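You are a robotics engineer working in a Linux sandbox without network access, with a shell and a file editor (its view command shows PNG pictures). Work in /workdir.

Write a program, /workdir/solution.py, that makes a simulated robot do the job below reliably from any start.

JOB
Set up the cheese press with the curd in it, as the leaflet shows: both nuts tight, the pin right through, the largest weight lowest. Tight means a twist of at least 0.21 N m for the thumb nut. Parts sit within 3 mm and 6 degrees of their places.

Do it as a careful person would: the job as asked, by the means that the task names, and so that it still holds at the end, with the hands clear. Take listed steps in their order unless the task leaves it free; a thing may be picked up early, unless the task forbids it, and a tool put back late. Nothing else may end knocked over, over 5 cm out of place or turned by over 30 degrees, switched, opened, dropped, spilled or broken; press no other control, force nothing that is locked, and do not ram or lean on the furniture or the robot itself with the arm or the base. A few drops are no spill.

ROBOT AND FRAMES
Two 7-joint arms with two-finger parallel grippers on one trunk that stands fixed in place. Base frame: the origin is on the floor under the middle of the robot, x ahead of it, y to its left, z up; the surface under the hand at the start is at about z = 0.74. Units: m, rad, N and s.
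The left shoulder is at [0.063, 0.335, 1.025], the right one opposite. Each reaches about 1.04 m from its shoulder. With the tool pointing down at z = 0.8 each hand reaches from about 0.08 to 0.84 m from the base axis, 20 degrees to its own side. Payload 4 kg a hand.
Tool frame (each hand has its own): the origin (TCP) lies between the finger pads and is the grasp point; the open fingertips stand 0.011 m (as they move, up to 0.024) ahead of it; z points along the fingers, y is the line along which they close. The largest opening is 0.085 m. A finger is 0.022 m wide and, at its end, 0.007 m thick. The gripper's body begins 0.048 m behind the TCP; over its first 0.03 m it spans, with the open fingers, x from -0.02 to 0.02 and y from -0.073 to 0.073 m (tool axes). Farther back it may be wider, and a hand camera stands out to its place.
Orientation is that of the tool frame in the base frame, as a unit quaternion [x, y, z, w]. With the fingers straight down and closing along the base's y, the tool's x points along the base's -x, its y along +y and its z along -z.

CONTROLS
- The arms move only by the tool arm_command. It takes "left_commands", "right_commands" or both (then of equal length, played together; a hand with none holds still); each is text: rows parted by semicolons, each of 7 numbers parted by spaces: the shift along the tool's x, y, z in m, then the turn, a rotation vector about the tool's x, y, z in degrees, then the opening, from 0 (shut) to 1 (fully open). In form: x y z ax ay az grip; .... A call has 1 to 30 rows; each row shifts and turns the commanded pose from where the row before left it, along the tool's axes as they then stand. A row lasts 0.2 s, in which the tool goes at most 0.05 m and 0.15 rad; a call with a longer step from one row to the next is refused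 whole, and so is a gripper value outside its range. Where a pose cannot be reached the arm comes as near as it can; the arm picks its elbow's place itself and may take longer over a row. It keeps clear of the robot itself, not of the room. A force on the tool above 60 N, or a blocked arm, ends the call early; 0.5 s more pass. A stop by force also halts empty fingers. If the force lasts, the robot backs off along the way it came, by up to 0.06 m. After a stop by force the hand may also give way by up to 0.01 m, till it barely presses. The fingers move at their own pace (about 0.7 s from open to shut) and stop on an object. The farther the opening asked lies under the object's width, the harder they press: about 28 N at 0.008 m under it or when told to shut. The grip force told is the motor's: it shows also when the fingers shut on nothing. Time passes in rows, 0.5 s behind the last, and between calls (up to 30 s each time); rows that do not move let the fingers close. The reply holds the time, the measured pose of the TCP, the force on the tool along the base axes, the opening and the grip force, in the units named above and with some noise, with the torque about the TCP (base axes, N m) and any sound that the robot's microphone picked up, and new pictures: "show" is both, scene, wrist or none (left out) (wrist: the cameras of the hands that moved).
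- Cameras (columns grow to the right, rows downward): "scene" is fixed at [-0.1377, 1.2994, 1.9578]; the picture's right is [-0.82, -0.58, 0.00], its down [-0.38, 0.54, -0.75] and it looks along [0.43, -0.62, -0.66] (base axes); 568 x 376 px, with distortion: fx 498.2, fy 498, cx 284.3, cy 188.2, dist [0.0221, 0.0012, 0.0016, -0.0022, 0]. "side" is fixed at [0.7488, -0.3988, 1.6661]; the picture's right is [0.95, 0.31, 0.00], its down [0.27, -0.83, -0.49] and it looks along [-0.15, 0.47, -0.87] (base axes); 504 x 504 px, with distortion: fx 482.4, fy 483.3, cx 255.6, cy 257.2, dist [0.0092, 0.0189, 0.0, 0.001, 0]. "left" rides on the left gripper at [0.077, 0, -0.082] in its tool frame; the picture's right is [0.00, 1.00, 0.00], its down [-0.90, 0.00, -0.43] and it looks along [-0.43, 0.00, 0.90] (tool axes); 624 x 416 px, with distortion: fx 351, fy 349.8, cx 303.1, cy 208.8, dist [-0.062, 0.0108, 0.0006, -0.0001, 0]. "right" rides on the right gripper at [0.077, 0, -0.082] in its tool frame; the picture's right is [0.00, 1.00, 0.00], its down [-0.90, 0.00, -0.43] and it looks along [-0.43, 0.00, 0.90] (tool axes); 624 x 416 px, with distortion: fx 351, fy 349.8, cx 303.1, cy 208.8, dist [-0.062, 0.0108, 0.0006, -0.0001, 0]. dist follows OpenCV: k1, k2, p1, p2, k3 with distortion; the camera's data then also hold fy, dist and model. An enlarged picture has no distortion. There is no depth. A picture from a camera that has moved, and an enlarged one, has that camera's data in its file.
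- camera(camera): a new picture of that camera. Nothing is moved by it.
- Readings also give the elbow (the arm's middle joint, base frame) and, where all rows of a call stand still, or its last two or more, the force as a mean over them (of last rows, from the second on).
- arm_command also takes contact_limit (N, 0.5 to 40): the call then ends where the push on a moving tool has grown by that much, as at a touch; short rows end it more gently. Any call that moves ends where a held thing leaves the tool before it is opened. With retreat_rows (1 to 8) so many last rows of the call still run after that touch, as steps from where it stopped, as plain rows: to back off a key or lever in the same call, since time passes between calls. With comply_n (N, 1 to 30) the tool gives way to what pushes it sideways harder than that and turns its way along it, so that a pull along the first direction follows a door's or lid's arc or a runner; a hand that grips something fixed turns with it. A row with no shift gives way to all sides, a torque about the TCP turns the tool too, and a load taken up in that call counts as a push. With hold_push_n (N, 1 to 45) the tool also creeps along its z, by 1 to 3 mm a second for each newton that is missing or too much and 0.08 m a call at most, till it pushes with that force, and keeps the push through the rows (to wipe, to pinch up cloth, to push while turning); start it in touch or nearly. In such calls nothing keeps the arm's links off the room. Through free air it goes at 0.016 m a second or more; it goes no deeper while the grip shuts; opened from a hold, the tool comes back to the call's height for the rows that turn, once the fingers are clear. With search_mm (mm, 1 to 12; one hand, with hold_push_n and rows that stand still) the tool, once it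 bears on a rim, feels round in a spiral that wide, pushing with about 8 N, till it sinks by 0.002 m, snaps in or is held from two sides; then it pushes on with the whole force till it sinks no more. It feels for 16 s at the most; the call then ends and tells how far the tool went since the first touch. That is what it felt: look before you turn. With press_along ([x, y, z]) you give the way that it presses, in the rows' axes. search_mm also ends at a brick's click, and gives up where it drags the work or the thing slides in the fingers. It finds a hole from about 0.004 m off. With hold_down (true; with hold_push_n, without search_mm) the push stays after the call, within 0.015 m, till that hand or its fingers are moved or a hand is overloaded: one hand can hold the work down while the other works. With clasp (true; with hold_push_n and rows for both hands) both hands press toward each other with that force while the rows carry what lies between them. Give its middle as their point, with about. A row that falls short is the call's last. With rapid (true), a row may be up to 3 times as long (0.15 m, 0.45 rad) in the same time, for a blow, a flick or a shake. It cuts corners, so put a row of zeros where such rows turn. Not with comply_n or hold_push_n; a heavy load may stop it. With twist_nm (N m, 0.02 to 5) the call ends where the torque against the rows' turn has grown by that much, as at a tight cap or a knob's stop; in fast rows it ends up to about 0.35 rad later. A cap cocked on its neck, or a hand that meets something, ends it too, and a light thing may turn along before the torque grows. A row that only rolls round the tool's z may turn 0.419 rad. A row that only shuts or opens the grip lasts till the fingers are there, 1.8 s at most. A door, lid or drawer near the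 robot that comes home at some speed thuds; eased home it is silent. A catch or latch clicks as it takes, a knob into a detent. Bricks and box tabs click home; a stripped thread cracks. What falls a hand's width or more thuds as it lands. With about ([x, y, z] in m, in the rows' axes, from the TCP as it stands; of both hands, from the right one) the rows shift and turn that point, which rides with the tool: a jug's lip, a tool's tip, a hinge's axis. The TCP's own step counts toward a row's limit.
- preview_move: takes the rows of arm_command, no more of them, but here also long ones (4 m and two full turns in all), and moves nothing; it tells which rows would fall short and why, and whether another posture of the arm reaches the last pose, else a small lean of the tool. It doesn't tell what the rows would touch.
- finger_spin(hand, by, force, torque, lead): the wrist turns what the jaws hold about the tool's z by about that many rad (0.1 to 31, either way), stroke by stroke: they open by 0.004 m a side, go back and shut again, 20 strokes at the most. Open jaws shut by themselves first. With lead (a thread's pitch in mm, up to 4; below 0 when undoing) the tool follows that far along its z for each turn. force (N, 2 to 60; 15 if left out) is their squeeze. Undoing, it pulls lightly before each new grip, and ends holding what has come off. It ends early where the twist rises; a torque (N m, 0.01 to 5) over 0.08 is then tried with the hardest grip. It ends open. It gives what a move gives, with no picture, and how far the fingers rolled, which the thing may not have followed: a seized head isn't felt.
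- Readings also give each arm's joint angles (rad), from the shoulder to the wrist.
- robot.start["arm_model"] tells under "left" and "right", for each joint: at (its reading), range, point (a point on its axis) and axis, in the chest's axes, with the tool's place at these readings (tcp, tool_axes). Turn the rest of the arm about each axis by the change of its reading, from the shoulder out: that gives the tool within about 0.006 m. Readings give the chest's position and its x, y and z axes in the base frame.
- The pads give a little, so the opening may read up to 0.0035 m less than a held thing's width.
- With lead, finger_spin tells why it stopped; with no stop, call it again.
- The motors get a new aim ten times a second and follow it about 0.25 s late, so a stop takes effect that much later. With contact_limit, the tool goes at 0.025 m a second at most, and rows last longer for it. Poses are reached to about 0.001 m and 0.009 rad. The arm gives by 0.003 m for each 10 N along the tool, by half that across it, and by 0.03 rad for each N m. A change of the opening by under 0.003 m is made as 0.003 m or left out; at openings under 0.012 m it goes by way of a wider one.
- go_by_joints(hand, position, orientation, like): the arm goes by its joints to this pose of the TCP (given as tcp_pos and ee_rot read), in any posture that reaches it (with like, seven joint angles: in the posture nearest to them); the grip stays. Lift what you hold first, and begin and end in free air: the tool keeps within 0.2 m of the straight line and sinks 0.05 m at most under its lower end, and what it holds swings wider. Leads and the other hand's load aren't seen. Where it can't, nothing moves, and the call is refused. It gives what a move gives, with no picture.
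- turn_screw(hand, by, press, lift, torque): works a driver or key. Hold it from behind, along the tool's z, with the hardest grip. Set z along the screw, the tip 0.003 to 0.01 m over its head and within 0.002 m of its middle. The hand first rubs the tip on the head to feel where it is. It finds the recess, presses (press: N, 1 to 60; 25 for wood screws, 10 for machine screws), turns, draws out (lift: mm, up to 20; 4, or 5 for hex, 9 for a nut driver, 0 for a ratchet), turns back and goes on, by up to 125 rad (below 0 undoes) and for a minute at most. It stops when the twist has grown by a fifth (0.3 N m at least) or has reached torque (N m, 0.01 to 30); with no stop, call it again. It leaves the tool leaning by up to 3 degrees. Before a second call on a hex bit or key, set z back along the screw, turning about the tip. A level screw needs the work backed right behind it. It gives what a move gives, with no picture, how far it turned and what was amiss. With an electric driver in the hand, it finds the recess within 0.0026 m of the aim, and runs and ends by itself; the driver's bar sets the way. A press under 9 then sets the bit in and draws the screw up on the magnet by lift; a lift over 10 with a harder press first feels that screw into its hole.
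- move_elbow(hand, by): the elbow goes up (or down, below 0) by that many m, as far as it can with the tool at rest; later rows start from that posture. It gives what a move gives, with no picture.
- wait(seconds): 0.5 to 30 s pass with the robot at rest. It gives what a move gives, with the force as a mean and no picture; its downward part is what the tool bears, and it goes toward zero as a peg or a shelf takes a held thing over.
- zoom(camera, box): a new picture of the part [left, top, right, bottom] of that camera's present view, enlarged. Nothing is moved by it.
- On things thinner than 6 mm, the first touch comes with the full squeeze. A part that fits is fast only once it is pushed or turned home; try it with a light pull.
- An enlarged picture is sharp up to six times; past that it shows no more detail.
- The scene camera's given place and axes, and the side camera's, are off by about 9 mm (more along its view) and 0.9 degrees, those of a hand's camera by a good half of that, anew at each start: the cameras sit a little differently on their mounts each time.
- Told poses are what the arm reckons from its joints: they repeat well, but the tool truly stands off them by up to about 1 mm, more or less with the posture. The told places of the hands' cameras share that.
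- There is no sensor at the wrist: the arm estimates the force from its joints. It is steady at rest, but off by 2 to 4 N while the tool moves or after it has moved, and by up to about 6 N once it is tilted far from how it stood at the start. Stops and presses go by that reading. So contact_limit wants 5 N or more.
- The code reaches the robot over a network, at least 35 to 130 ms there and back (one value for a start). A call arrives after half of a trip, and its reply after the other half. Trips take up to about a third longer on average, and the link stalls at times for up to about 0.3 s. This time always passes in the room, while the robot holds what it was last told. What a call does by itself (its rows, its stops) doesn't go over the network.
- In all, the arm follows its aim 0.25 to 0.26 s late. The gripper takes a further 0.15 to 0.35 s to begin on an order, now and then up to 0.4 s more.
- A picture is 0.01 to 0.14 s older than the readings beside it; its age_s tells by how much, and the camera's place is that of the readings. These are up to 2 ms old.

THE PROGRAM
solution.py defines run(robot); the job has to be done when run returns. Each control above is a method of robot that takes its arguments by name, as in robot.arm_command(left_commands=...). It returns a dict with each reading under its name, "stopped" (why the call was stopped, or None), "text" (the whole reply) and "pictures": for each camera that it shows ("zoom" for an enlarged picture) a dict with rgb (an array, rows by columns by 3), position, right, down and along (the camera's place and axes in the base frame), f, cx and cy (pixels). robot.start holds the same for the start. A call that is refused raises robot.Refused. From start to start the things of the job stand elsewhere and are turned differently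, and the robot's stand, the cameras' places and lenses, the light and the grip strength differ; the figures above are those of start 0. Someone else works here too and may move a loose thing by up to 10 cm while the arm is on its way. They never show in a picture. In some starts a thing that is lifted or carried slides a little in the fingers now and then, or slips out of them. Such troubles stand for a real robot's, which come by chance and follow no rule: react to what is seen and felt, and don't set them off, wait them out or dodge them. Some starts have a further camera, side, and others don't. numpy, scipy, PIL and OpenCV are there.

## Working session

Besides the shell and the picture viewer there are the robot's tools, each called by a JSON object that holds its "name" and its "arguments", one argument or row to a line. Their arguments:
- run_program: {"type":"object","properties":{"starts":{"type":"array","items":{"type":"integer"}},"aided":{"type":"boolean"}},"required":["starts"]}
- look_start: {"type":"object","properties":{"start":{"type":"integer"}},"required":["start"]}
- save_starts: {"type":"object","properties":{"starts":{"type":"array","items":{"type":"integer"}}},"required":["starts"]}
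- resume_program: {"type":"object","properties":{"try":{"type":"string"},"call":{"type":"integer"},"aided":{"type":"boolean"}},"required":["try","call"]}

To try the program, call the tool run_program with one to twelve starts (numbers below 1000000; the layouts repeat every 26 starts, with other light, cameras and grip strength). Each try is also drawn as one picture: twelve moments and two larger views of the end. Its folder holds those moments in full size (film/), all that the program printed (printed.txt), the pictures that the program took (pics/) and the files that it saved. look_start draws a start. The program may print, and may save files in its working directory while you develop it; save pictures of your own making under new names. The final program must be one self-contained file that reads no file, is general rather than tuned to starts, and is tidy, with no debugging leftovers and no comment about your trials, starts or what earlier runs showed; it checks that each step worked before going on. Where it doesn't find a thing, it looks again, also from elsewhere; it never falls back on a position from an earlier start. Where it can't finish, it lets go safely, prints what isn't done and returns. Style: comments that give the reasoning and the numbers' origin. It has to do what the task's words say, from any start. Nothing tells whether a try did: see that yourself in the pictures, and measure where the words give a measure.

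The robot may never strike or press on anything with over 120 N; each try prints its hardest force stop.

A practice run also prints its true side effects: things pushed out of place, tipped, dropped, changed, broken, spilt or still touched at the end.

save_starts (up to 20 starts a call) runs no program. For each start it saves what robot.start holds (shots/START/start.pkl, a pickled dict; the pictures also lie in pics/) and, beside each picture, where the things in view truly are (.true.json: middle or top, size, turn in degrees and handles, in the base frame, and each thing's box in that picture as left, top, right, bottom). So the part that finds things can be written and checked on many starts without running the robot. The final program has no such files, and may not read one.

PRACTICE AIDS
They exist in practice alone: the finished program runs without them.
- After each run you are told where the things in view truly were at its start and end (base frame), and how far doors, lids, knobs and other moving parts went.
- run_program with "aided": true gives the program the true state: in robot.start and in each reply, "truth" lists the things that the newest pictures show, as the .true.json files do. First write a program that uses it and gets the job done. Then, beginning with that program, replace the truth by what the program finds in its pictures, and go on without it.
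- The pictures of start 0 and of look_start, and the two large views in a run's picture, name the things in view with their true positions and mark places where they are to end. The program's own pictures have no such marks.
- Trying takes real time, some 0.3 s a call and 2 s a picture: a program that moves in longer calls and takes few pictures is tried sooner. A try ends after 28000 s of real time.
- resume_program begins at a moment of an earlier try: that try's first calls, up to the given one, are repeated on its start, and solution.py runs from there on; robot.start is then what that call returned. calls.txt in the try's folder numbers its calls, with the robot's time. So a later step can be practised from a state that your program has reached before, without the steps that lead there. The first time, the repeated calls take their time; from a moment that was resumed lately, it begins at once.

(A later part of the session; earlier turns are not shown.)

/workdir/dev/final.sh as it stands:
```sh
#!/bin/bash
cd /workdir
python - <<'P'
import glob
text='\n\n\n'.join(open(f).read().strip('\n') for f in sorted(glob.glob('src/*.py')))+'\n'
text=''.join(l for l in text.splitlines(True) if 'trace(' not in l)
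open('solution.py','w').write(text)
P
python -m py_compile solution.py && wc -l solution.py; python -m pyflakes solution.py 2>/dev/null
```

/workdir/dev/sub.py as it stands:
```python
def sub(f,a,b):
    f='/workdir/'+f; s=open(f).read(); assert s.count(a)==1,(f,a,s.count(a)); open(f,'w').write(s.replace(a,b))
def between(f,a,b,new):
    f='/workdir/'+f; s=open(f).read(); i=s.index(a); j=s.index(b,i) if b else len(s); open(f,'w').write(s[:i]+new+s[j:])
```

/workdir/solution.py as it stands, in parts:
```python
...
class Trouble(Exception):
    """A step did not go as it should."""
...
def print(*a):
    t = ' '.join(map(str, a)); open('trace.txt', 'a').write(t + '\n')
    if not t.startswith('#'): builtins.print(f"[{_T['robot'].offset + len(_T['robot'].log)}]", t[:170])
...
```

```bash
cd /workdir && grep pin /tmp/rp/trace.txt; sed -n '/^def astride/,/^def seated/p' src/70_job.py
```

```text
#16 text pin: left [ 0.  0. 57.]
#19 measure pin: 0.58 295 [-20.5 3.7 -0.7] [-15.4 -1.4 -3.1] z 166.6 tilt 86.0
#19 text pin: out 20.8
#31 pressed pin: t 1092 off [1.0 -0.3 0.1] [0.0 0.0 0.3] F [2.6 1.1 3.4] w 60.0 sq 42 
#44 pressed pin: t 1113 off [-0.3 -0.4 1.3] [0.2 0.3 0.3] F [2.5 0.9 4.0] w 49.9 sq 32 
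#48 measure pin: 0.58 234 [-0.3 0.1 -0.6] [-0.5 -3.1 -0.7] z 166.9 tilt 86.8
#48 text pin: out 0.3
def astride(lean, tilt, side, width, aside):
    """The tool's pose in the seated pin's frame, with one pad before the head and the other behind the fork.

    The tool leans about the pin and tilts along it; aside moves the pads off its axis, to the upper side.
    """
    along = spin(Z * lean) @ X
    across = np.cross(Z, along)
    line, along = spin(across * tilt) @ Z, spin(across * tilt) @ along
    # The fork is 32 mm thick and the head 18 mm long. The open pads stand 5 mm clear of the fork.
    behind = 32 * MM + (width - 50 * MM) / 7 + 11 * MM * abs(tilt)
    depth = 9 * MM + 35 * MM * max(-tilt, 0)  # deep enough for the higher pad to bear
    span = width * math.cos(tilt) if tilt > 0 else width / math.cos(tilt)  # to the far pad's tip, or to its face
    origin = (behind - span) * Z + width / 2 * line + (depth - fingertip(width)) * along
    return frame(origin + math.copysign(aside, lean) * across, np.c_[side * across, side * line, along])


def pin_gap(bench, hand, tool):
    """How far the pin stands out of the fork. Its shaft looks the same at any depth, so all are tried."""
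    points = apply(bench.seat("pin"), [-40 * MM * Z, 0 * Z, 42 * MM * Z])
    marks = apply(bench.poses["rail"], PARTS["pin"].marks)
    bench.travel(hand, bench.vantage(hand, tool, np.vstack([marks, points[0] + 5 * MM * Z])))
    view = hand.look(np.vstack([marks, points]), 12 * MM)
    bench.measure("rail", [view], 8 * MM, 3 * DEG)
    seat = bench.seat("pin")
    down, sideways, way = seat[:3, :3].T
    free = Freedom([way * 15 * MM, sideways * MM], [sideways * 4 * DEG, down * 2 * DEG], 20 * MM * Z)
    guesses = [seat @ level(-12 * MM * Z, roll * DEG) for roll in (-15, 0, 15)]  # its head has eight flats
    fit = best_of(locate([(view, SHAPES["pin"])], guess, free, bench.others("pin"), 6) for guess in guesses)
    trace("measure", "pin", fit, seat, view, bench.others("pin"))
    if fit.support < 0.4:
        raise Trouble("the pin is not seen in the fork")
    bench.poses["pin"] = fit.pose
    trace("text", "pin", "out %.1f" % ((seat - fit.pose)[:3, 3] @ way / MM))
    return (seat - fit.pose)[:3, 3] @ way


def press_home(bench):
    """Press the pin in between the pads. Pushed from one side only, one that binds takes the loose press along."""
    def tool(stance, width, aside=4 * MM):
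        return bench.seat("pin") @ astride(*stance, width, aside)

    def cost(option):
        hand, stance = option
        return effort(hand, tool(stance, OPEN), 25 * MM * Z)[0] + (stance[1] / (5 * DEG)) ** 2

    def close(last, aside):
        """The pads swing forward as they close and would drag the head down, so the tool follows every 4 mm."""
        hand.settle(tool(stance, OPEN, aside))
        for width in np.arange(last, OPEN - 2 * MM, 4 * MM)[::-1]:
            hand.opening = width
            hand.move(tool(stance, width, aside))
        hand.grip(last - 8 * MM)
        trace("pressed", "pin", hand, tool(stance, last, aside))
        hand.grip(last + 10 * MM)
        hand.opening = OPEN
        hand.move(tool(stance, OPEN, aside))

    stances = itertools.product(np.arange(-45, 46, 7.5) * DEG, np.arange(-20, 21, 5) * DEG, (1, -1))
    others = [TABLE_TOP, *bench.others("pin")]
    for hand, stance in sorted(itertools.product(bench.hands, stances), key=cost):
        if cost((hand, stance)) == math.inf:
            raise Trouble("neither hand can get at the pin")
        if crowding(tool(stance, OPEN), OPEN, others) < math.inf:
            break
    trace("text", "pin", hand.side, np.round(np.array(stance) / DEG))
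    bench.use(hand)
    hand.grip(OPEN)
    # The tip has to pass the far pad, so for the last 10 mm the pads' edges stand 4.5 mm off the axis,
    # between the shaft's 3 mm and the head's 7.5 mm. Before that the head sags too far for so small a hold.
    for aside in (15.5 * MM, 14.3 * MM, 16.7 * MM, None):
        out = pin_gap(bench, hand, tool(stance, OPEN))
        if out < 1.5 * MM:
            return
        if aside is None or out > 26 * MM:  # the jaws open no wider
            raise Trouble(f"the pin stands {out / MM:.0f} mm out")
        first = 4 * MM if out > 10 * MM else aside
        bench.travel(hand, shifted(tool(stance, OPEN, first), 30 * MM * Z))
        if hand.move(tool(stance, OPEN, first), step=4 * MM, contact_limit=9):
            raise Trouble("the fingers met something beside the pin")
        if first != aside:
            close(60 * MM, first)
            hand.move(tool(stance, OPEN, aside), step=6 * MM)
        close(50 * MM, aside)


def seated(bench, name, pose):
```

```bash
cd /workdir && python - <<'P'
exec(open('dev/sub.py').read())
f='src/70_job.py'
sub(f,'''    if fit.support < 0.4:
        raise Trouble("the pin is not seen in the fork")''','''    if fit.support < 0.35:
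        raise Trouble("the pin is not seen in the fork")''')
P
dev/final.sh; cp -r src /tmp/src_bak9; cp solution.py /tmp/final_v3.py; awk 'length>125' solution.py | wc -l; grep -n "push_home\|trace" solution.py; sed -n '/^def feed/,/^def inspect/p' solution.py
cat > dev/chk.py <<'P'
"""usage: paste the 'truly, at the end' line on stdin"""
import sys,re,numpy as np
for line in sys.stdin:
    T=[(n.strip(),np.array(eval(p)),float(y)) for n,p,y in re.findall(r'([a-z ]+) middle (\[.*?\]), turned (-?[\d.]+)',line.split('m):')[-1])]
    if not T: continue
    D={n:(p,y) for n,p,y in T}; p,y=D['cheese press base']; a=np.radians(y); x=np.array([np.cos(a),np.sin(a),0]); yy=np.array([-np.sin(a),np.cos(a),0]); o=p-.02*x
    r,ry=D['head rail']; b=np.radians(ry); rx=np.array([np.cos(b),np.sin(b),0]); rY=np.array([-np.sin(b),np.cos(b),0])
    for n,q,t in T:
        if n=='pivot pin': d=q-(r-.0898*rx); print(f'{n:20s} from hole: along {d@rY*1e3:5.1f} (seated -4) across {d@rx*1e3:5.1f} z {q[2]}')
        else: d=q-o; print(f'{n:20s} {d@x*1e3:7.1f} {d@yy*1e3:6.1f} z {q[2]} yaw {t-y:.0f}')
P
```

```text
2073 solution.py
1
def feed(bench, hand, tool):
    """Bring the pin's tip through the fork and the arm's eye into the last hole, as far as it goes.

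    tool gives the hand's pose for a distance from the seat. The loose press gives way at 3 N, too little to
    be felt, so it is looked at every 7 mm. The fingers may hide the fork, but the board shows round them.
    """
    def board():
        return bench.refit("base", [hand.picture()], 8 * MM, 3 * DEG, hand.carried())

    start, known, first = bench.seat("pin"), bench.poses["base"], board()
    for _ in range(8):
        back, given = (tool(0) - hand.pose)[:3, 3] @ start[:3, 2], gap(bench.seat("pin"), start)
        # The tip meets the last hole 19 mm before the seat; if it binds there, it can be pressed on later.
        if back < PARTS["pin"].early + MM or given > (2.5 if back < 20 * MM else 7) * MM:
            break
        hand.move(tool(max(back - 7 * MM, PARTS["pin"].early - MM)), step=2 * MM, contact_limit=7)
        if first is not None and (pose := board()) is not None:
            bench.put("base", pose @ inverse(first) @ known)


def put_in(bench, name, grip, nudge):
    """Bring a held part onto its seat, aiming a nudge beside it, and let go; where it sticks, keep hold."""
    hand, part = grip.hand, PARTS[name]

    def seat():
        return keep_turn(name, bench.seat(name), grip.put)

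    def way():
        return seat()[:3, :3] @ part.way

    def tool(back):
        return shifted(seat(), -back * way()) @ inverse(hand.load[1])

    def look(*points):
        view = hand.look(np.vstack([apply(hand.pose @ hand.load[1], hand.load[0].wires[::5]), *points]), 8 * MM)
        in_hand(hand, name, view, bench.others())
        return view

    marks = apply(bench.poses[part.on], part.marks)
    bench.travel(hand, bench.vantage(hand, tool(0), marks))
    view = look(marks)
    bench.measure(part.on, [view], 6 * MM, 3 * DEG, hand.carried())
    if name == "pin" and arm_gap(bench, view, hand.carried()) > 2 * MM:  # the tip would miss the eye's chamfer at 3 mm
        bench.press.remove("arm")
        raise Trouble("the arm has moved in its fork")
    # The arm has 0.4 mm to the fork's back wall, so it goes in 3 mm before it and is drawn back later.
    x, y = seat()[:3, :2].T * MM
    ahead, sway = (3 * x, 1.3 * y) if name == "arm" else (0 * x, 0 * y)
    slack = {"arm": 9, "pin": 6}.get(name, 3.3) * MM  # these two are brought home in a later step
    aside = ahead + nudge[0] * x + nudge[1] * y
    bench.travel(hand, shifted(tool(part.depth + 12 * MM), aside))
    look()
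    over = shifted(tool(part.depth + 4 * MM), aside)
    hand.move(over, step=4 * MM)
    hand.settle(over, points=apply(hand.load[1] @ inverse(part.seat), part.marks))
    short = 0.0
    if name == "pin":
        feed(bench, hand, lambda back: shifted(tool(back), aside))
    else:
        short = slide_in(hand, shifted(tool(part.early or -1 * MM), aside), way(), sway)
    with contextlib.suppress(Trouble):  # it may have slid in the pads instead of going in
        look()
    if max(short, (tool(part.early)[:3, 3] - hand.pose[:3, 3]) @ way()) > slack:
        print(f"the {name} stuck short of its seat")
        hand.move(shifted(over, -8 * MM * way()), step=8 * MM)
        return False
    let_go(bench, name, hand)
    bench.poses[name] = shifted(seat(), ahead)
    return True


def inspect(bench, name, hand):
```

{"name": "run_program", "arguments": {
  "starts": [180,111,107]
}}

```text
start 180: the program ran to its end; ended at 1352 s after 630 calls; force stops 0; side effects: none; picture: runs/058_start180/film.png
truly, at the start (base frame, m): cheese press base middle [0.734, 0.009, 0.812], turned 101.0 degrees; whey dish middle [0.55, 0.351, 0.749], turned 79.0 degrees; cheese mould middle [0.865, 0.419, 0.769], turned -90.0 degrees; round of curd middle [0.764, 0.256, 0.766], turned -87.0 degrees; wooden follower middle [0.756, 0.386, 0.754], turned -70.0 degrees; head rail middle [0.527, 0.042, 0.772], turned -89.0 degrees; press plunger middle [0.463, -0.29, 0.771], turned 19.0 degrees; press arm middle [0.602, 0.0, 0.769], turned -92.0 degrees; pivot pin middle [0.654, -0.238, 0.747], turned 49.0 degrees; large iron weight middle [0.61, -0.371, 0.746], turned -127.0 degrees; middle iron weight middle [0.51, -0.207, 0.746], turned 79.0 degrees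; small iron weight middle [0.532, -0.358, 0.746], turned 115.0 degrees; thumb nut middle [0.477, 0.187, 0.747], turned 72.0 degrees; thumb nut middle [0.493, -0.129, 0.747], turned 117.0 degrees; pin holder middle [0.752, -0.26, 0.753], turned -90.0 degrees
truly, at the end (base frame, m): cheese press base middle [0.733, 0.009, 0.812], turned 100.0 degrees; whey dish middle [0.736, -0.011, 0.764], turned 41.0 degrees; cheese mould middle [0.735, -0.011, 0.788], turned -125.0 degrees; round of curd middle [0.733, -0.012, 0.785], turned -109.0 degrees; wooden follower middle [0.734, -0.011, 0.82], turned -105.0 degrees; head rail middle [0.741, -0.038, 0.887], turned 100.0 degrees; press plunger middle [0.737, -0.011, 0.864], turned -15.0 degrees; press arm middle [0.733, 0.009, 0.924], turned 100.0 degrees; pivot pin middle [0.761, -0.125, 0.909], turned 100.0 degrees; large iron weight middle [0.71, 0.137, 0.91], turned -87.0 degrees; middle iron weight middle [0.71, 0.138, 0.922], turned 124.0 degrees; small iron weight middle [0.709, 0.138, 0.935], turned 159.0 degrees; thumb nut middle [0.725, 0.052, 0.876], turned 54.0 degrees; thumb nut middle [0.748, -0.073, 0.876], turned 115.0 degrees
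the arm does not lie at the back of its fork; looking again
the cheese press is set up

start 111: the program ran to its end; ended at 1161 s after 546 calls; force stops 0; side effects: none; picture: runs/058_start111/film.png
truly, at the start (base frame, m): cheese press base middle [0.708, 0.038, 0.812], turned 90.0 degrees; whey dish middle [0.612, 0.281, 0.749], turned -69.0 degrees; cheese mould middle [0.495, 0.436, 0.769], turned -126.0 degrees; round of curd middle [0.766, 0.281, 0.766], turned -92.0 degrees; wooden follower middle [0.855, 0.411, 0.754], turned 27.0 degrees; head rail middle [0.466, 0.04, 0.772], turned 82.0 degrees; press plunger middle [0.584, 0.057, 0.771], turned -98.0 degrees; press arm middle [0.53, 0.047, 0.769], turned -90.0 degrees; pivot pin middle [0.635, -0.217, 0.747], turned 98.0 degrees; large iron weight middle [0.638, -0.395, 0.746], turned -129.0 degrees; middle iron weight middle [0.595, -0.115, 0.746], turned -3.0 degrees; small iron weight middle [0.469, -0.131, 0.746], turned -8.0 degrees; thumb nut middle [0.474, 0.224, 0.747], turned 100.0 degrees; thumb nut middle [0.404, -0.209, 0.747], turned -33.0 degrees; curd saucer middle [0.766, 0.281, 0.747], turned -92.0 degrees; pin holder middle [0.702, -0.21, 0.753], turned -90.0 degrees
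truly, at the end (base frame, m): cheese press base middle [0.71, 0.038, 0.812], turned 89.0 degrees; whey dish middle [0.709, 0.018, 0.764], turned -87.0 degrees; cheese mould middle [0.709, 0.017, 0.788], turned -172.0 degrees; round of curd middle [0.71, 0.016, 0.785], turned -111.0 degrees; wooden follower middle [0.709, 0.017, 0.82], turned -33.0 degrees; head rail middle [0.71, -0.009, 0.887], turned 89.0 degrees; press plunger middle [0.71, 0.018, 0.864], turned -99.0 degrees; press arm middle [0.712, 0.038, 0.924], turned 89.0 degrees; pivot pin middle [0.714, -0.099, 0.909], turned 89.0 degrees; large iron weight middle [0.714, 0.167, 0.91], turned -85.0 degrees; middle iron weight middle [0.715, 0.169, 0.923], turned 25.0 degrees; small iron weight middle [0.715, 0.168, 0.935], turned 20.0 degrees; thumb nut middle [0.71, 0.082, 0.876], turned 82.0 degrees; thumb nut middle [0.709, -0.046, 0.876], turned -100.0 degrees
the arm is not where it was; looking again
the cheese press is set up

start 107: the program ran to its end; ended at 1230 s after 625 calls; force stops 0; side effects: none; picture: runs/058_start107/film.png
truly, at the start (base frame, m): cheese press base middle [0.72, 0.11, 0.812], turned -103.0 degrees; whey dish middle [0.514, 0.46, 0.749], turned -84.0 degrees; cheese mould middle [0.622, 0.492, 0.769], turned 75.0 degrees; round of curd middle [0.772, 0.369, 0.766], turned -94.0 degrees; wooden follower middle [0.724, 0.499, 0.754], turned 137.0 degrees; head rail middle [0.523, 0.078, 0.772], turned -90.0 degrees; press plunger middle [0.486, -0.341, 0.771], turned -100.0 degrees; press arm middle [0.58, 0.097, 0.769], turned -90.0 degrees; pivot pin middle [0.709, -0.213, 0.747], turned 90.0 degrees; large iron weight middle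 [0.616, -0.233, 0.746], turned 119.0 degrees; middle iron weight middle [0.651, -0.105, 0.746], turned 26.0 degrees; small iron weight middle [0.524, -0.246, 0.746], turned 49.0 degrees; thumb nut middle [0.547, 0.306, 0.747], turned 124.0 degrees; thumb nut middle [0.583, -0.116, 0.747], turned 15.0 degrees; curd saucer middle [0.772, 0.369, 0.747], turned -94.0 degrees
truly, at the end (base frame, m): cheese press base middle [0.72, 0.11, 0.812], turned -103.0 degrees; whey dish middle [0.725, 0.129, 0.764], turned -111.0 degrees; cheese mould middle [0.725, 0.13, 0.788], turned 47.0 degrees; round of curd middle [0.726, 0.131, 0.785], turned -134.0 degrees; wooden follower middle [0.725, 0.131, 0.82], turned 109.0 degrees; head rail middle [0.731, 0.157, 0.887], turned -104.0 degrees; press plunger middle [0.724, 0.13, 0.864], turned -54.0 degrees; press arm middle [0.719, 0.11, 0.924], turned -104.0 degrees; pivot pin middle [0.748, 0.244, 0.909], turned -104.0 degrees; large iron weight middle [0.689, -0.016, 0.91], turned 135.0 degrees; middle iron weight middle [0.687, -0.016, 0.923], turned 28.0 degrees; small iron weight middle [0.687, -0.016, 0.935], turned 67.0 degrees; thumb nut middle [0.739, 0.192, 0.876], turned 81.0 degrees; thumb nut middle [0.71, 0.068, 0.876], turned 29.0 degrees
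the left hand lost what it held; looking again
the second nut stuck short of its seat
the second nut stuck short of its seat
the cheese press is set up
```

```bash
cd /workdir && cmp solution.py /tmp/final_v3.py && python dev/chk.py <<'E'
m): cheese press base middle [0.733, 0.009, 0.812], turned 100.0 degrees; whey dish middle [0.736, -0.011, 0.764], turned 41.0 degrees; cheese mould middle [0.735, -0.011, 0.788], turned -125.0 degrees; round of curd middle [0.733, -0.012, 0.785], turned -109.0 degrees; wooden follower middle [0.734, -0.011, 0.82], turned -105.0 degrees; head rail middle [0.741, -0.038, 0.887], turned 100.0 degrees; press plunger middle [0.737, -0.011, 0.864], turned -15.0 degrees; press arm middle [0.733, 0.009, 0.924], turned 100.0 degrees; pivot pin middle [0.761, -0.125, 0.909], turned 100.0 degrees; large iron weight middle [0.71, 0.137, 0.91], turned -87.0 degrees; middle iron weight middle [0.71, 0.138, 0.922], turned 124.0 degrees; small iron weight middle [0.709, 0.138, 0.935], turned 159.0 degrees; thumb nut middle [0.725, 0.052, 0.876], turned 54.0 degrees; thumb nut middle [0.748, -0.073, 0.876], turned 115.0 degrees
m): cheese press base middle [0.71, 0.038, 0.812], turned 89.0 degrees; whey dish middle [0.709, 0.018, 0.764], turned -87.0 degrees; cheese mould middle [0.709, 0.017, 0.788], turned -172.0 degrees; round of curd middle [0.71, 0.016, 0.785], turned -111.0 degrees; wooden follower middle [0.709, 0.017, 0.82], turned -33.0 degrees; head rail middle [0.71, -0.009, 0.887], turned 89.0 degrees; press plunger middle [0.71, 0.018, 0.864], turned -99.0 degrees; press arm middle [0.712, 0.038, 0.924], turned 89.0 degrees; pivot pin middle [0.714, -0.099, 0.909], turned 89.0 degrees; large iron weight middle [0.714, 0.167, 0.91], turned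 -85.0 degrees; middle iron weight middle [0.715, 0.169, 0.923], turned 25.0 degrees; small iron weight middle [0.715, 0.168, 0.935], turned 20.0 degrees; thumb nut middle [0.71, 0.082, 0.876], turned 82.0 degrees; thumb nut middle [0.709, -0.046, 0.876], turned -100.0 degrees
m): cheese press base middle [0.72, 0.11, 0.812], turned -103.0 degrees; whey dish middle [0.725, 0.129, 0.764], turned -111.0 degrees; cheese mould middle [0.725, 0.13, 0.788], turned 47.0 degrees; round of curd middle [0.726, 0.131, 0.785], turned -134.0 degrees; wooden follower middle [0.725, 0.131, 0.82], turned 109.0 degrees; head rail middle [0.731, 0.157, 0.887], turned -104.0 degrees; press plunger middle [0.724, 0.13, 0.864], turned -54.0 degrees; press arm middle [0.719, 0.11, 0.924], turned -104.0 degrees; pivot pin middle [0.748, 0.244, 0.909], turned -104.0 degrees; large iron weight middle [0.689, -0.016, 0.91], turned 135.0 degrees; middle iron weight middle [0.687, -0.016, 0.923], turned 28.0 degrees; small iron weight middle [0.687, -0.016, 0.935], turned 67.0 degrees; thumb nut middle [0.739, 0.192, 0.876], turned 81.0 degrees; thumb nut middle [0.71, 0.068, 0.876], turned 29.0 degrees
E
cat > dev/ends.py <<'P'
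import cv2,glob,sys,numpy as np
rows=[]
for r in sys.argv[1:]:
    fs=sorted(glob.glob(f'/workdir/runs/{r}*/pics/*.png')); row=[]
    for f in (fs[-19],fs[-1]):
        im=cv2.resize(cv2.imread(f),(480,320),interpolation=cv2.INTER_AREA); cv2.putText(im,r+' '+f.split('/')[-1][:3],(3,18),0,.6,(0,0,255),2); row.append(im)
    rows.append(np.vstack(row))
cv2.imwrite('/workdir/dev/v.png',np.hstack(rows))
P
python dev/ends.py 058_start180 058_start111 058_start107; cat src/65_nuts.py
```

```text
cheese press base       20.0   -0.0 z 0.812 yaw 0
whey dish               -0.2    0.5 z 0.764 yaw -59
cheese mould            -0.0    1.5 z 0.788 yaw -225
round of curd           -0.7    3.6 z 0.785 yaw -209
wooden follower          0.1    2.5 z 0.82 yaw -205
head rail              -27.7    0.3 z 0.887 yaw 0
press plunger           -0.4   -0.5 z 0.864 yaw -115
press arm               20.0   -0.0 z 0.924 yaw 0
pivot pin            from hole: along  -4.6 (seated -4) across   0.6 z 0.909
large iron weight      150.0    0.4 z 0.91 yaw -187
middle iron weight     151.0    0.2 z 0.922 yaw 24
small iron weight      151.2    1.2 z 0.935 yaw 59
thumb nut               63.7    0.4 z 0.876 yaw -46
thumb nut              -63.4   -0.5 z 0.876 yaw 15
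cheese press base       20.0   -0.0 z 0.812 yaw 0
whey dish               -0.0    0.7 z 0.764 yaw -176
cheese mould            -1.0    0.6 z 0.788 yaw -261
round of curd           -2.0   -0.4 z 0.785 yaw -200
wooden follower         -1.0    0.6 z 0.82 yaw -122
head rail              -27.0   -0.8 z 0.887 yaw 0
press plunger            0.0   -0.3 z 0.864 yaw -188
press arm               20.0   -2.0 z 0.924 yaw 0
pivot pin            from hole: along  -5.6 (seated -4) across  -0.1 z 0.909
large iron weight      149.1   -1.7 z 0.91 yaw -174
middle iron weight     151.1   -2.7 z 0.923 yaw -64
small iron weight      150.1   -2.7 z 0.935 yaw -69
thumb nut               64.0    0.8 z 0.876 yaw -7
thumb nut              -64.0   -0.5 z 0.876 yaw -189
cheese press base       20.0    0.0 z 0.812 yaw 0
whey dish                0.4    0.6 z 0.764 yaw -8
cheese mould            -0.6    0.4 z 0.788 yaw 150
round of curd           -1.8    1.1 z 0.785 yaw -31
wooden follower         -1.6    0.1 z 0.82 yaw 212
head rail              -28.3    0.1 z 0.887 yaw -1
press plunger           -0.4   -0.6 z 0.864 yaw 49
press arm               20.2   -1.0 z 0.924 yaw -1
pivot pin            from hole: along  -4.6 (seated -4) across   1.3 z 0.909
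large iron weight      149.7   -1.9 z 0.91 yaw 238
middle iron weight     150.2   -3.8 z 0.923 yaw 131
small iron weight      150.2   -3.8 z 0.935 yaw 170
thumb nut              -64.2    0.1 z 0.876 yaw 184
thumb nut               63.2   -0.3 z 0.876 yaw 132
# ---------------------------------------------------------------- the nuts

PITCH = 1.25 * MM
TIGHT = 0.25  # N m; the 0.21 asked for with a margin
THREAD = 7 * MM  # a nut slips over its stud until it is this far over the rail


def strokes(bench, name):
    """The hand, its pose in the nut's frame and the span of turns in which it can work the nut best."""
    hold, seat = PARTS[name].holds[0], bench.seat(name)
    others, step = [TABLE_TOP, *bench.others(name)], 7.5 * DEG
    options = []
    for lean in hold.leans:
        tool = pinch(hold, hold.spots[0], lean, 1)
        poses = [seat @ level(0, k * step) @ tool for k in range(48)]
        crowded = np.array([crowding(pose, hold.opening, others) for pose in poses])
        for hand in bench.hands:
            costs = np.tile(crowded + [effort(hand, pose, 0.01 * Z)[0] for pose in poses], 2)
            # A stroke just over a multiple of 45 degrees loses that excess when the pads next meet the flats.
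            for first, count in itertools.product(range(48), range(4, 25, 2)):
                # Short strokes take longer, and so does bringing the other hand.
                cost = costs[first:first + count + 1].max() + 32 / count + bool(lean) + (gap(hand.pose, seat) > 0.1)
                options.append((cost, hand, tool, first * step, count * step))
    cost, *best = min(options, key=lambda option: option[0])
    if cost == math.inf:
        raise Trouble(f"neither hand can turn the {name}")
    return best


def screw_down(bench, name, free):
    """Turn a nut down in strokes until the pads are forced over its corners; free is how far it surely runs freely.

    That takes about 0.013 N m for each newton of the grip, which has 20 N at least.
    """
    hand, tool, low, span = strokes(bench, name)
    hold, seat = PARTS[name].holds[0], bench.seat(name)
    trace("text", name, hand.side, 'lean %.0f span %.0f' % (math.acos(-tool[2, 2]) / DEG, span / DEG))
    # A row that only rolls the tool may turn three times as far as any other.
    plumb = tool[2, 2] < -0.9999
    stride = 0.41 if plumb else 0.14
    # A light push makes the thread catch. The firm one, about 10 N, keeps the loose base from turning along.
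    shut, light, firm = hold.width - 12 * MM, 2.4 * MM, 8 * MM

    def at(turn, down=0.0):
        return shifted(seat, -down * Z) @ level(0, low + span - turn) @ tool

    def arc(start, end, down=0.0):
        return [at(turn, down) for turn in np.linspace(start, end, math.ceil(abs(end - start) / stride) + 1)[1:]]

    def play(start, *items):
        if hand.play([*items, items[-1]], start):
            raise Trouble(f"turning the {name} was stopped: {hand.reply['stopped']}")

    def crept(height):
        """How far the nut is seen to have moved. An arm that pushes down also presses sideways, and the base creeps."""
        bench.poses[name] = expected = shifted(seat, aside + height * Z)
        seen = bench.refit(name, [hand.look(apply(expected, hold.spots), 25 * MM)], 7 * MM)
        return aside if seen is None else (seen - seat)[:3, 3] * [1, 1, 0]

    def take(down, far):
        """Shut on the nut and push. If it has crept far, draw it back, which takes the firm push."""
        if np.linalg.norm(aside) < far:
            return [at(0), shut, at(0, down)]
        return [shifted(at(0), aside), shut, shifted(at(0, firm), aside), at(0, firm), at(0, firm), at(0, down)]

    aside = (bench.poses[name] - seat)[:3, 3] * [1, 1, 0]
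    bench.use(hand, hold)
    bench.travel(hand, shifted(at(0, -25 * MM), aside))
    hand.move(shifted(at(0), aside), step=8 * MM)
    lead = PITCH * span / (2 * math.pi)
    for stroke in range(int(free / lead)):
        look = stroke % (5 if plumb else 2) == 1
        aside = crept(free - stroke * lead) if look else aside
        play(None, *take(light, 4 * MM if look else math.inf), *arc(0, span, light), hold.opening, at(span), *arc(span, 0))
    # The head has eight flats, so the jaws widen by 2 mm every 45 degrees once it stands fast.
    turns = np.linspace(0, span, round(span / (12 * DEG)) + 1)
    slips, twists, tight = 0, [], False
    for _ in range(int(8 * math.pi / span)):
        aside = crept(0)
        play(None, *take(firm, 0))
        if abs(hand.width - hold.width) > 4 * MM:
            raise Trouble(f"the {name} is not on its stud")
        widths = [hand.width]
        o = []  # trace(
        for before, turn in zip(turns, turns[1:]):
            play(at(before, firm), *arc(before, turn, firm))
            o.append(f'{hand.torque[2]:.2f}/{hand.width / MM:.1f}/{hand.force[2]:.0f}')  # trace(
            twists.append(hand.torque[2])
            widths.append(hand.width)
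            if hand.width - min(widths) > 0.6 * MM:  # two steps of the reading
                slips, widths = slips + 1, [hand.width]
            # The torque reading has an offset and scatters by 0.05 N m; the low readings tell the offset.
            twist = np.mean(sorted(twists)[-2:]) - np.percentile(twists, 30)
            tight = slips >= 2 and twist > TIGHT
            if tight:
                break
        trace("text", name, *o, f'sq {hand.squeeze:.0f} twist {twist:.2f} slips {slips}')
        play(at(turn, firm), at(turn, light), hold.opening, at(turn))
        if tight:
            return hand
        play(at(turn), *arc(turn, 0))
    raise Trouble(f"the {name} does not get tight")
```

View /workdir/dev/v.png

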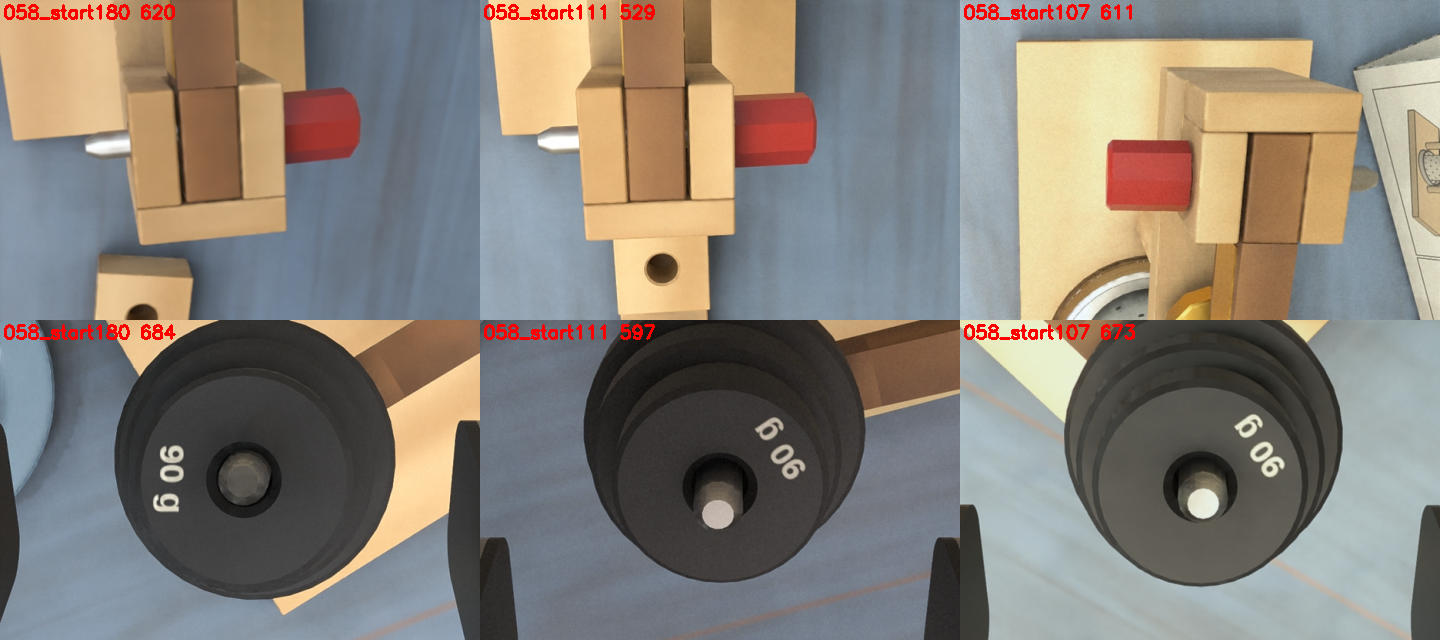

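{"name": "run_program", "arguments": {
  "starts": [113,115,112,121]
}}

```text
start 113: the program ran to its end; ended at 1020 s after 541 calls; force stops 0; side effects: none; picture: runs/059_start113/film.png
truly, at the start (base frame, m): cheese press base middle [0.685, 0.132, 0.812], turned -81.0 degrees; whey dish middle [0.585, 0.377, 0.749], turned -82.0 degrees; cheese mould middle [0.553, 0.574, 0.769], turned -139.0 degrees; round of curd middle [0.749, 0.426, 0.766], turned -106.0 degrees; wooden follower middle [0.766, 0.611, 0.754], turned 7.0 degrees; head rail middle [0.448, 0.328, 0.772], turned 99.0 degrees; press plunger middle [0.541, -0.141, 0.771], turned -17.0 degrees; press arm middle [0.522, 0.141, 0.769], turned -91.0 degrees; pivot pin middle [0.627, -0.13, 0.747], turned -126.0 degrees; large iron weight middle [0.549, -0.33, 0.746], turned 3.0 degrees; middle iron weight middle [0.455, -0.033, 0.746], turned -28.0 degrees; small iron weight middle [0.434, -0.189, 0.746], turned -148.0 degrees; thumb nut middle [0.452, 0.506, 0.747], turned 112.0 degrees; thumb nut middle [0.558, -0.068, 0.747], turned 110.0 degrees; curd saucer middle [0.749, 0.426, 0.747], turned -106.0 degrees; pin holder middle [0.702, -0.11, 0.753], turned -90.0 degrees
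truly, at the end (base frame, m): cheese press base middle [0.685, 0.132, 0.812], turned -81.0 degrees; whey dish middle [0.682, 0.15, 0.764], turned -103.0 degrees; cheese mould middle [0.682, 0.15, 0.788], turned -175.0 degrees; round of curd middle [0.681, 0.148, 0.785], turned -122.0 degrees; wooden follower middle [0.682, 0.15, 0.82], turned -62.0 degrees; head rail middle [0.678, 0.178, 0.887], turned -81.0 degrees; press plunger middle [0.683, 0.151, 0.864], turned 5.0 degrees; press arm middle [0.686, 0.13, 0.924], turned -81.0 degrees; pivot pin middle [0.66, 0.265, 0.909], turned -81.0 degrees; large iron weight middle [0.705, 0.003, 0.91], turned 23.0 degrees; middle iron weight middle [0.705, 0.001, 0.923], turned -21.0 degrees; small iron weight middle [0.706, 0.001, 0.935], turned -129.0 degrees; thumb nut middle [0.673, 0.215, 0.876], turned 49.0 degrees; thumb nut middle [0.692, 0.088, 0.876], turned 115.0 degrees
the first nut stuck short of its seat
the left hand lost what it held; looking again
the cheese press is set up

start 115: the program ran to its end; ended at 1030 s after 546 calls; force stops 0; side effects: none; picture: runs/059_start115/film.png
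truly, at the start (base frame, m): cheese press base middle [0.62, -0.041, 0.812], turned -90.0 degrees; whey dish middle [0.426, 0.344, 0.749], turned 55.0 degrees; cheese mould middle [0.587, 0.432, 0.769], turned -32.0 degrees; round of curd middle [0.688, 0.224, 0.766], turned -104.0 degrees; wooden follower middle [0.815, 0.318, 0.754], turned -74.0 degrees; head rail middle [0.369, 0.043, 0.772], turned -89.0 degrees; press plunger middle [0.729, -0.451, 0.771], turned 45.0 degrees; press arm middle [0.514, -0.008, 0.769], turned -93.0 degrees; pivot pin middle [0.579, -0.318, 0.747], turned -108.0 degrees; large iron weight middle [0.492, -0.538, 0.746], turned -40.0 degrees; middle iron weight middle [0.504, -0.249, 0.746], turned -125.0 degrees; small iron weight middle [0.396, -0.29, 0.746], turned 18.0 degrees; thumb nut middle [0.54, 0.256, 0.747], turned 32.0 degrees; thumb nut middle [0.463, -0.322, 0.747], turned 27.0 degrees; curd saucer middle [0.688, 0.224, 0.747], turned -104.0 degrees; pin holder middle [0.652, -0.31, 0.753], turned -90.0 degrees
truly, at the end (base frame, m): cheese press base middle [0.622, -0.04, 0.812], turned -91.0 degrees; whey dish middle [0.623, -0.02, 0.764], turned -35.0 degrees; cheese mould middle [0.623, -0.02, 0.788], turned -73.0 degrees; round of curd middle [0.625, -0.019, 0.785], turned -123.0 degrees; wooden follower middle [0.624, -0.019, 0.82], turned -120.0 degrees; head rail middle [0.622, 0.007, 0.887], turned -91.0 degrees; press plunger middle [0.621, -0.021, 0.864], turned 89.0 degrees; press arm middle [0.622, -0.041, 0.924], turned -91.0 degrees; pivot pin middle [0.619, 0.096, 0.909], turned -91.0 degrees; large iron weight middle [0.619, -0.17, 0.91], turned 4.0 degrees; middle iron weight middle [0.62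, -0.171, 0.923], turned -126.0 degrees; small iron weight middle [0.62, -0.172, 0.935], turned 31.0 degrees; thumb nut middle [0.623, 0.044, 0.876], turned -4.0 degrees; thumb nut middle [0.621, -0.084, 0.876], turned 34.0 degrees; pin holder middle [0.652, -0.31, 0.753], turned -90.0 degrees
the mould is not where it was; looking again
the rail stuck short of its seat
the cheese press is set up

start 112: the program ran to its end; ended at 1078 s after 529 calls; force stops 0; side effects: none; picture: runs/059_start112/film.png
truly, at the start (base frame, m): cheese press base middle [0.743, 0.112, 0.812], turned -90.0 degrees; whey dish middle [0.615, 0.372, 0.749], turned -8.0 degrees; cheese mould middle [0.647, 0.513, 0.769], turned 146.0 degrees; round of curd middle [0.761, 0.37, 0.766], turned -79.0 degrees; wooden follower middle [0.792, 0.555, 0.754], turned 158.0 degrees; head rail middle [0.48, -0.021, 0.772], turned 93.0 degrees; press plunger middle [0.467, -0.169, 0.771], turned -73.0 degrees; press arm middle [0.627, 0.128, 0.769], turned -97.0 degrees; pivot pin middle [0.621, -0.168, 0.747], turned 127.0 degrees; large iron weight middle [0.758, -0.327, 0.746], turned -115.0 degrees; middle iron weight middle [0.604, -0.102, 0.746], turned 10.0 degrees; small iron weight middle [0.633, -0.322, 0.746], turned -180.0 degrees; thumb nut middle [0.509, 0.406, 0.747], turned 24.0 degrees; thumb nut middle [0.55, -0.198, 0.747], turned -90.0 degrees; curd saucer middle [0.761, 0.37, 0.747], turned -79.0 degrees; pin holder middle [0.752, -0.16, 0.753], turned -90.0 degrees
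truly, at the end (base frame, m): cheese press base middle [0.742, 0.113, 0.812], turned -90.0 degrees; whey dish middle [0.742, 0.132, 0.764], turned -23.0 degrees; cheese mould middle [0.743, 0.133, 0.788], turned 114.0 degrees; round of curd middle [0.743, 0.132, 0.785], turned -94.0 degrees; wooden follower middle [0.742, 0.133, 0.82], turned 82.0 degrees; head rail middle [0.743, 0.16, 0.887], turned -90.0 degrees; press plunger middle [0.743, 0.133, 0.864], turned -43.0 degrees; press arm middle [0.743, 0.112, 0.924], turned -90.0 degrees; pivot pin middle [0.738, 0.25, 0.909], turned -90.0 degrees; large iron weight middle [0.743, -0.017, 0.91], turned -84.0 degrees; middle iron weight middle [0.743, -0.018, 0.923], turned 15.0 degrees; small iron weight middle [0.743, -0.018, 0.935], turned -151.0 degrees; thumb nut middle [0.742, 0.197, 0.876], turned -14.0 degrees; thumb nut middle [0.742, 0.069, 0.876], turned -88.0 degrees
the cheese press is set up

start 121: the program ran to its end; ended at 1189 s after 579 calls; force stops 0; side effects: none; picture: runs/059_start121/film.png
truly, at the start (base frame, m): cheese press base middle [0.728, -0.056, 0.812], turned -82.0 degrees; whey dish middle [0.63, 0.207, 0.749], turned -99.0 degrees; cheese mould middle [0.563, 0.4, 0.769], turned -151.0 degrees; round of curd middle [0.781, 0.251, 0.766], turned -98.0 degrees; wooden follower middle [0.837, 0.397, 0.754], turned -174.0 degrees; head rail middle [0.503, 0.076, 0.772], turned -85.0 degrees; press plunger middle [0.531, -0.27, 0.771], turned -30.0 degrees; press arm middle [0.605, -0.062, 0.769], turned -89.0 degrees; pivot pin middle [0.766, -0.345, 0.753], turned 164.0 degrees; large iron weight middle [0.637, -0.466, 0.746], turned 89.0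 degrees; middle iron weight middle [0.668, -0.322, 0.746], turned -155.0 degrees; small iron weight middle [0.518, -0.401, 0.746], turned -35.0 degrees; thumb nut middle [0.583, 0.122, 0.747], turned -88.0 degrees; thumb nut middle [0.491, -0.174, 0.747], turned -36.0 degrees
truly, at the end (base frame, m): cheese press base middle [0.727, -0.054, 0.812], turned -82.0 degrees; whey dish middle [0.724, -0.034, 0.764], turned -124.0 degrees; cheese mould middle [0.725, -0.034, 0.788], turned 172.0 degrees; round of curd middle [0.727, -0.035, 0.785], turned -122.0 degrees; wooden follower middle [0.724, -0.033, 0.82], turned 149.0 degrees; head rail middle [0.721, -0.007, 0.887], turned -82.0 degrees; press plunger middle [0.724, -0.035, 0.864], turned -8.0 degrees; press arm middle [0.728, -0.055, 0.924], turned -81.0 degrees; pivot pin middle [0.703, 0.08, 0.909], turned -82.0 degrees; large iron weight middle [0.747, -0.182, 0.91], turned 112.0 degrees; middle iron weight middle [0.747, -0.184, 0.923], turned -147.0 degrees; small iron weight middle [0.748, -0.184, 0.935], turned -10.0 degrees; thumb nut middle [0.715, 0.03, 0.876], turned -103.0 degrees; thumb nut middle [0.734, -0.097, 0.876], turned -65.0 degrees
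the cheese press is set up
```

```bash
cd /workdir && cmp solution.py /tmp/final_v3.py && python dev/chk.py <<'E'
m): cheese press base middle [0.685, 0.132, 0.812], turned -81.0 degrees; whey dish middle [0.682, 0.15, 0.764], turned -103.0 degrees; cheese mould middle [0.682, 0.15, 0.788], turned -175.0 degrees; round of curd middle [0.681, 0.148, 0.785], turned -122.0 degrees; wooden follower middle [0.682, 0.15, 0.82], turned -62.0 degrees; head rail middle [0.678, 0.178, 0.887], turned -81.0 degrees; press plunger middle [0.683, 0.151, 0.864], turned 5.0 degrees; press arm middle [0.686, 0.13, 0.924], turned -81.0 degrees; pivot pin middle [0.66, 0.265, 0.909], turned -81.0 degrees; large iron weight middle [0.705, 0.003, 0.91], turned 23.0 degrees; middle iron weight middle [0.705, 0.001, 0.923], turned -21.0 degrees; small iron weight middle [0.706, 0.001, 0.935], turned -129.0 degrees; thumb nut middle [0.673, 0.215, 0.876], turned 49.0 degrees; thumb nut middle [0.692, 0.088, 0.876], turned 115.0 degrees
m): cheese press base middle [0.622, -0.04, 0.812], turned -91.0 degrees; whey dish middle [0.623, -0.02, 0.764], turned -35.0 degrees; cheese mould middle [0.623, -0.02, 0.788], turned -73.0 degrees; round of curd middle [0.625, -0.019, 0.785], turned -123.0 degrees; wooden follower middle [0.624, -0.019, 0.82], turned -120.0 degrees; head rail middle [0.622, 0.007, 0.887], turned -91.0 degrees; press plunger middle [0.621, -0.021, 0.864], turned 89.0 degrees; press arm middle [0.622, -0.041, 0.924], turned -91.0 degrees; pivot pin middle [0.619, 0.096, 0.909], turned -91.0 degrees; large iron weight middle [0.619, -0.17, 0.91], turned 4.0 degrees; middle iron weight middle [0.62, -0.171, 0.923], turned -126.0 degrees; small iron weight middle [0.62, -0.172, 0.935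], turned 31.0 degrees; thumb nut middle [0.623, 0.044, 0.876], turned -4.0 degrees; thumb nut middle [0.621, -0.084, 0.876], turned 34.0 degrees
m): cheese press base middle [0.742, 0.113, 0.812], turned -90.0 degrees; whey dish middle [0.742, 0.132, 0.764], turned -23.0 degrees; cheese mould middle [0.743, 0.133, 0.788], turned 114.0 degrees; round of curd middle [0.743, 0.132, 0.785], turned -94.0 degrees; wooden follower middle [0.742, 0.133, 0.82], turned 82.0 degrees; head rail middle [0.743, 0.16, 0.887], turned -90.0 degrees; press plunger middle [0.743, 0.133, 0.864], turned -43.0 degrees; press arm middle [0.743, 0.112, 0.924], turned -90.0 degrees; pivot pin middle [0.738, 0.25, 0.909], turned -90.0 degrees; large iron weight middle [0.743, -0.017, 0.91], turned -84.0 degrees; middle iron weight middle [0.743, -0.018, 0.923], turned 15.0 degrees; small iron weight middle [0.743, -0.018, 0.935], turned -151.0 degrees; thumb nut middle [0.742, 0.197, 0.876], turned -14.0 degrees; thumb nut middle [0.742, 0.069, 0.876], turned -88.0 degrees
m): cheese press base middle [0.727, -0.054, 0.812], turned -82.0 degrees; whey dish middle [0.724, -0.034, 0.764], turned -124.0 degrees; cheese mould middle [0.725, -0.034, 0.788], turned 172.0 degrees; round of curd middle [0.727, -0.035, 0.785], turned -122.0 degrees; wooden follower middle [0.724, -0.033, 0.82], turned 149.0 degrees; head rail middle [0.721, -0.007, 0.887], turned -82.0 degrees; press plunger middle [0.724, -0.035, 0.864], turned -8.0 degrees; press arm middle [0.728, -0.055, 0.924], turned -81.0 degrees; pivot pin middle [0.703, 0.08, 0.909], turned -82.0 degrees; large iron weight middle [0.747, -0.182, 0.91], turned 112.0 degrees; middle iron weight middle [0.747, -0.184, 0.923], turned -147.0 degrees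; small iron weight middle [0.748, -0.184, 0.935], turned -10.0 degrees; thumb nut middle [0.715, 0.03, 0.876], turned -103.0 degrees; thumb nut middle [0.734, -0.097, 0.876], turned -65.0 degrees
E
python dev/ends.py 059_start113 059_start115 059_start112 059_start121; awk 'length>125 {print FILENAME": "FNR": "$0}' solution.py
```

```text
cheese press base       20.0   -0.0 z 0.812 yaw 0
whey dish                1.8   -0.1 z 0.764 yaw -22
cheese mould             1.8   -0.1 z 0.788 yaw -94
round of curd            3.6   -1.4 z 0.785 yaw -41
wooden follower          1.8   -0.1 z 0.82 yaw 19
head rail              -26.5    0.3 z 0.887 yaw 0
press plunger            0.9    1.0 z 0.864 yaw 86
press arm               22.1    0.7 z 0.924 yaw 0
pivot pin            from hole: along  -4.2 (seated -4) across   1.1 z 0.909
large iron weight      150.5   -0.4 z 0.91 yaw 104
middle iron weight     152.5   -0.7 z 0.923 yaw 60
small iron weight      152.7    0.2 z 0.935 yaw -48
thumb nut              -63.9    1.1 z 0.876 yaw 130
thumb nut               64.6    0.0 z 0.876 yaw 196
cheese press base       20.0   -0.0 z 0.812 yaw 0
whey dish               -0.0    0.7 z 0.764 yaw 56
cheese mould            -0.0    0.7 z 0.788 yaw 18
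round of curd           -1.0    2.6 z 0.785 yaw -32
wooden follower         -1.0    1.6 z 0.82 yaw -29
head rail              -27.0   -0.8 z 0.887 yaw 0
press plunger            1.0   -1.3 z 0.864 yaw 180
press arm               21.0    0.0 z 0.924 yaw 0
pivot pin            from hole: along  -4.6 (seated -4) across   0.9 z 0.909
large iron weight      150.0   -0.7 z 0.91 yaw 95
middle iron weight     151.0    0.3 z 0.923 yaw -35
small iron weight      152.0    0.3 z 0.935 yaw 122
thumb nut              -64.0   -0.5 z 0.876 yaw 87
thumb nut               64.0   -0.2 z 0.876 yaw 125
cheese press base       20.0   -0.0 z 0.812 yaw 0
whey dish                1.0   -0.0 z 0.764 yaw 67
cheese mould             0.0    1.0 z 0.788 yaw 204
round of curd            1.0    1.0 z 0.785 yaw -4
wooden follower          0.0    0.0 z 0.82 yaw 172
head rail              -27.0    1.0 z 0.887 yaw 0
press plunger            0.0    1.0 z 0.864 yaw 47
press arm               21.0    1.0 z 0.924 yaw 0
pivot pin            from hole: along  -5.0 (seated -4) across  -0.2 z 0.909
large iron weight      150.0    1.0 z 0.91 yaw 6
middle iron weight     151.0    1.0 z 0.923 yaw 105
small iron weight      151.0    1.0 z 0.935 yaw -61
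thumb nut              -64.0    0.0 z 0.876 yaw 76
thumb nut               64.0   -0.0 z 0.876 yaw 2
cheese press base       20.0    0.0 z 0.812 yaw 0
whey dish               -0.2   -0.2 z 0.764 yaw -42
cheese mould            -0.1    0.8 z 0.788 yaw 254
round of curd            1.2    2.6 z 0.785 yaw -40
wooden follower         -1.2   -0.0 z 0.82 yaw 231
head rail              -27.4    0.6 z 0.887 yaw 0
press plunger            0.8   -0.3 z 0.864 yaw 74
press arm               21.1    0.9 z 0.924 yaw 1
pivot pin            from hole: along  -5.7 (seated -4) across   1.1 z 0.909
large iron weight      149.5    2.0 z 0.91 yaw 194
middle iron weight     151.5    1.7 z 0.923 yaw -65
small iron weight      151.7    2.7 z 0.935 yaw 72
thumb nut              -64.9   -0.2 z 0.876 yaw -21
thumb nut               63.6    0.9 z 0.876 yaw 17
solution.py: 1418:                 fits = [*self.find(name, views, rests(name), near, 0.2, 6), *(self.match(name, views, pose) for pose in seats)]
```

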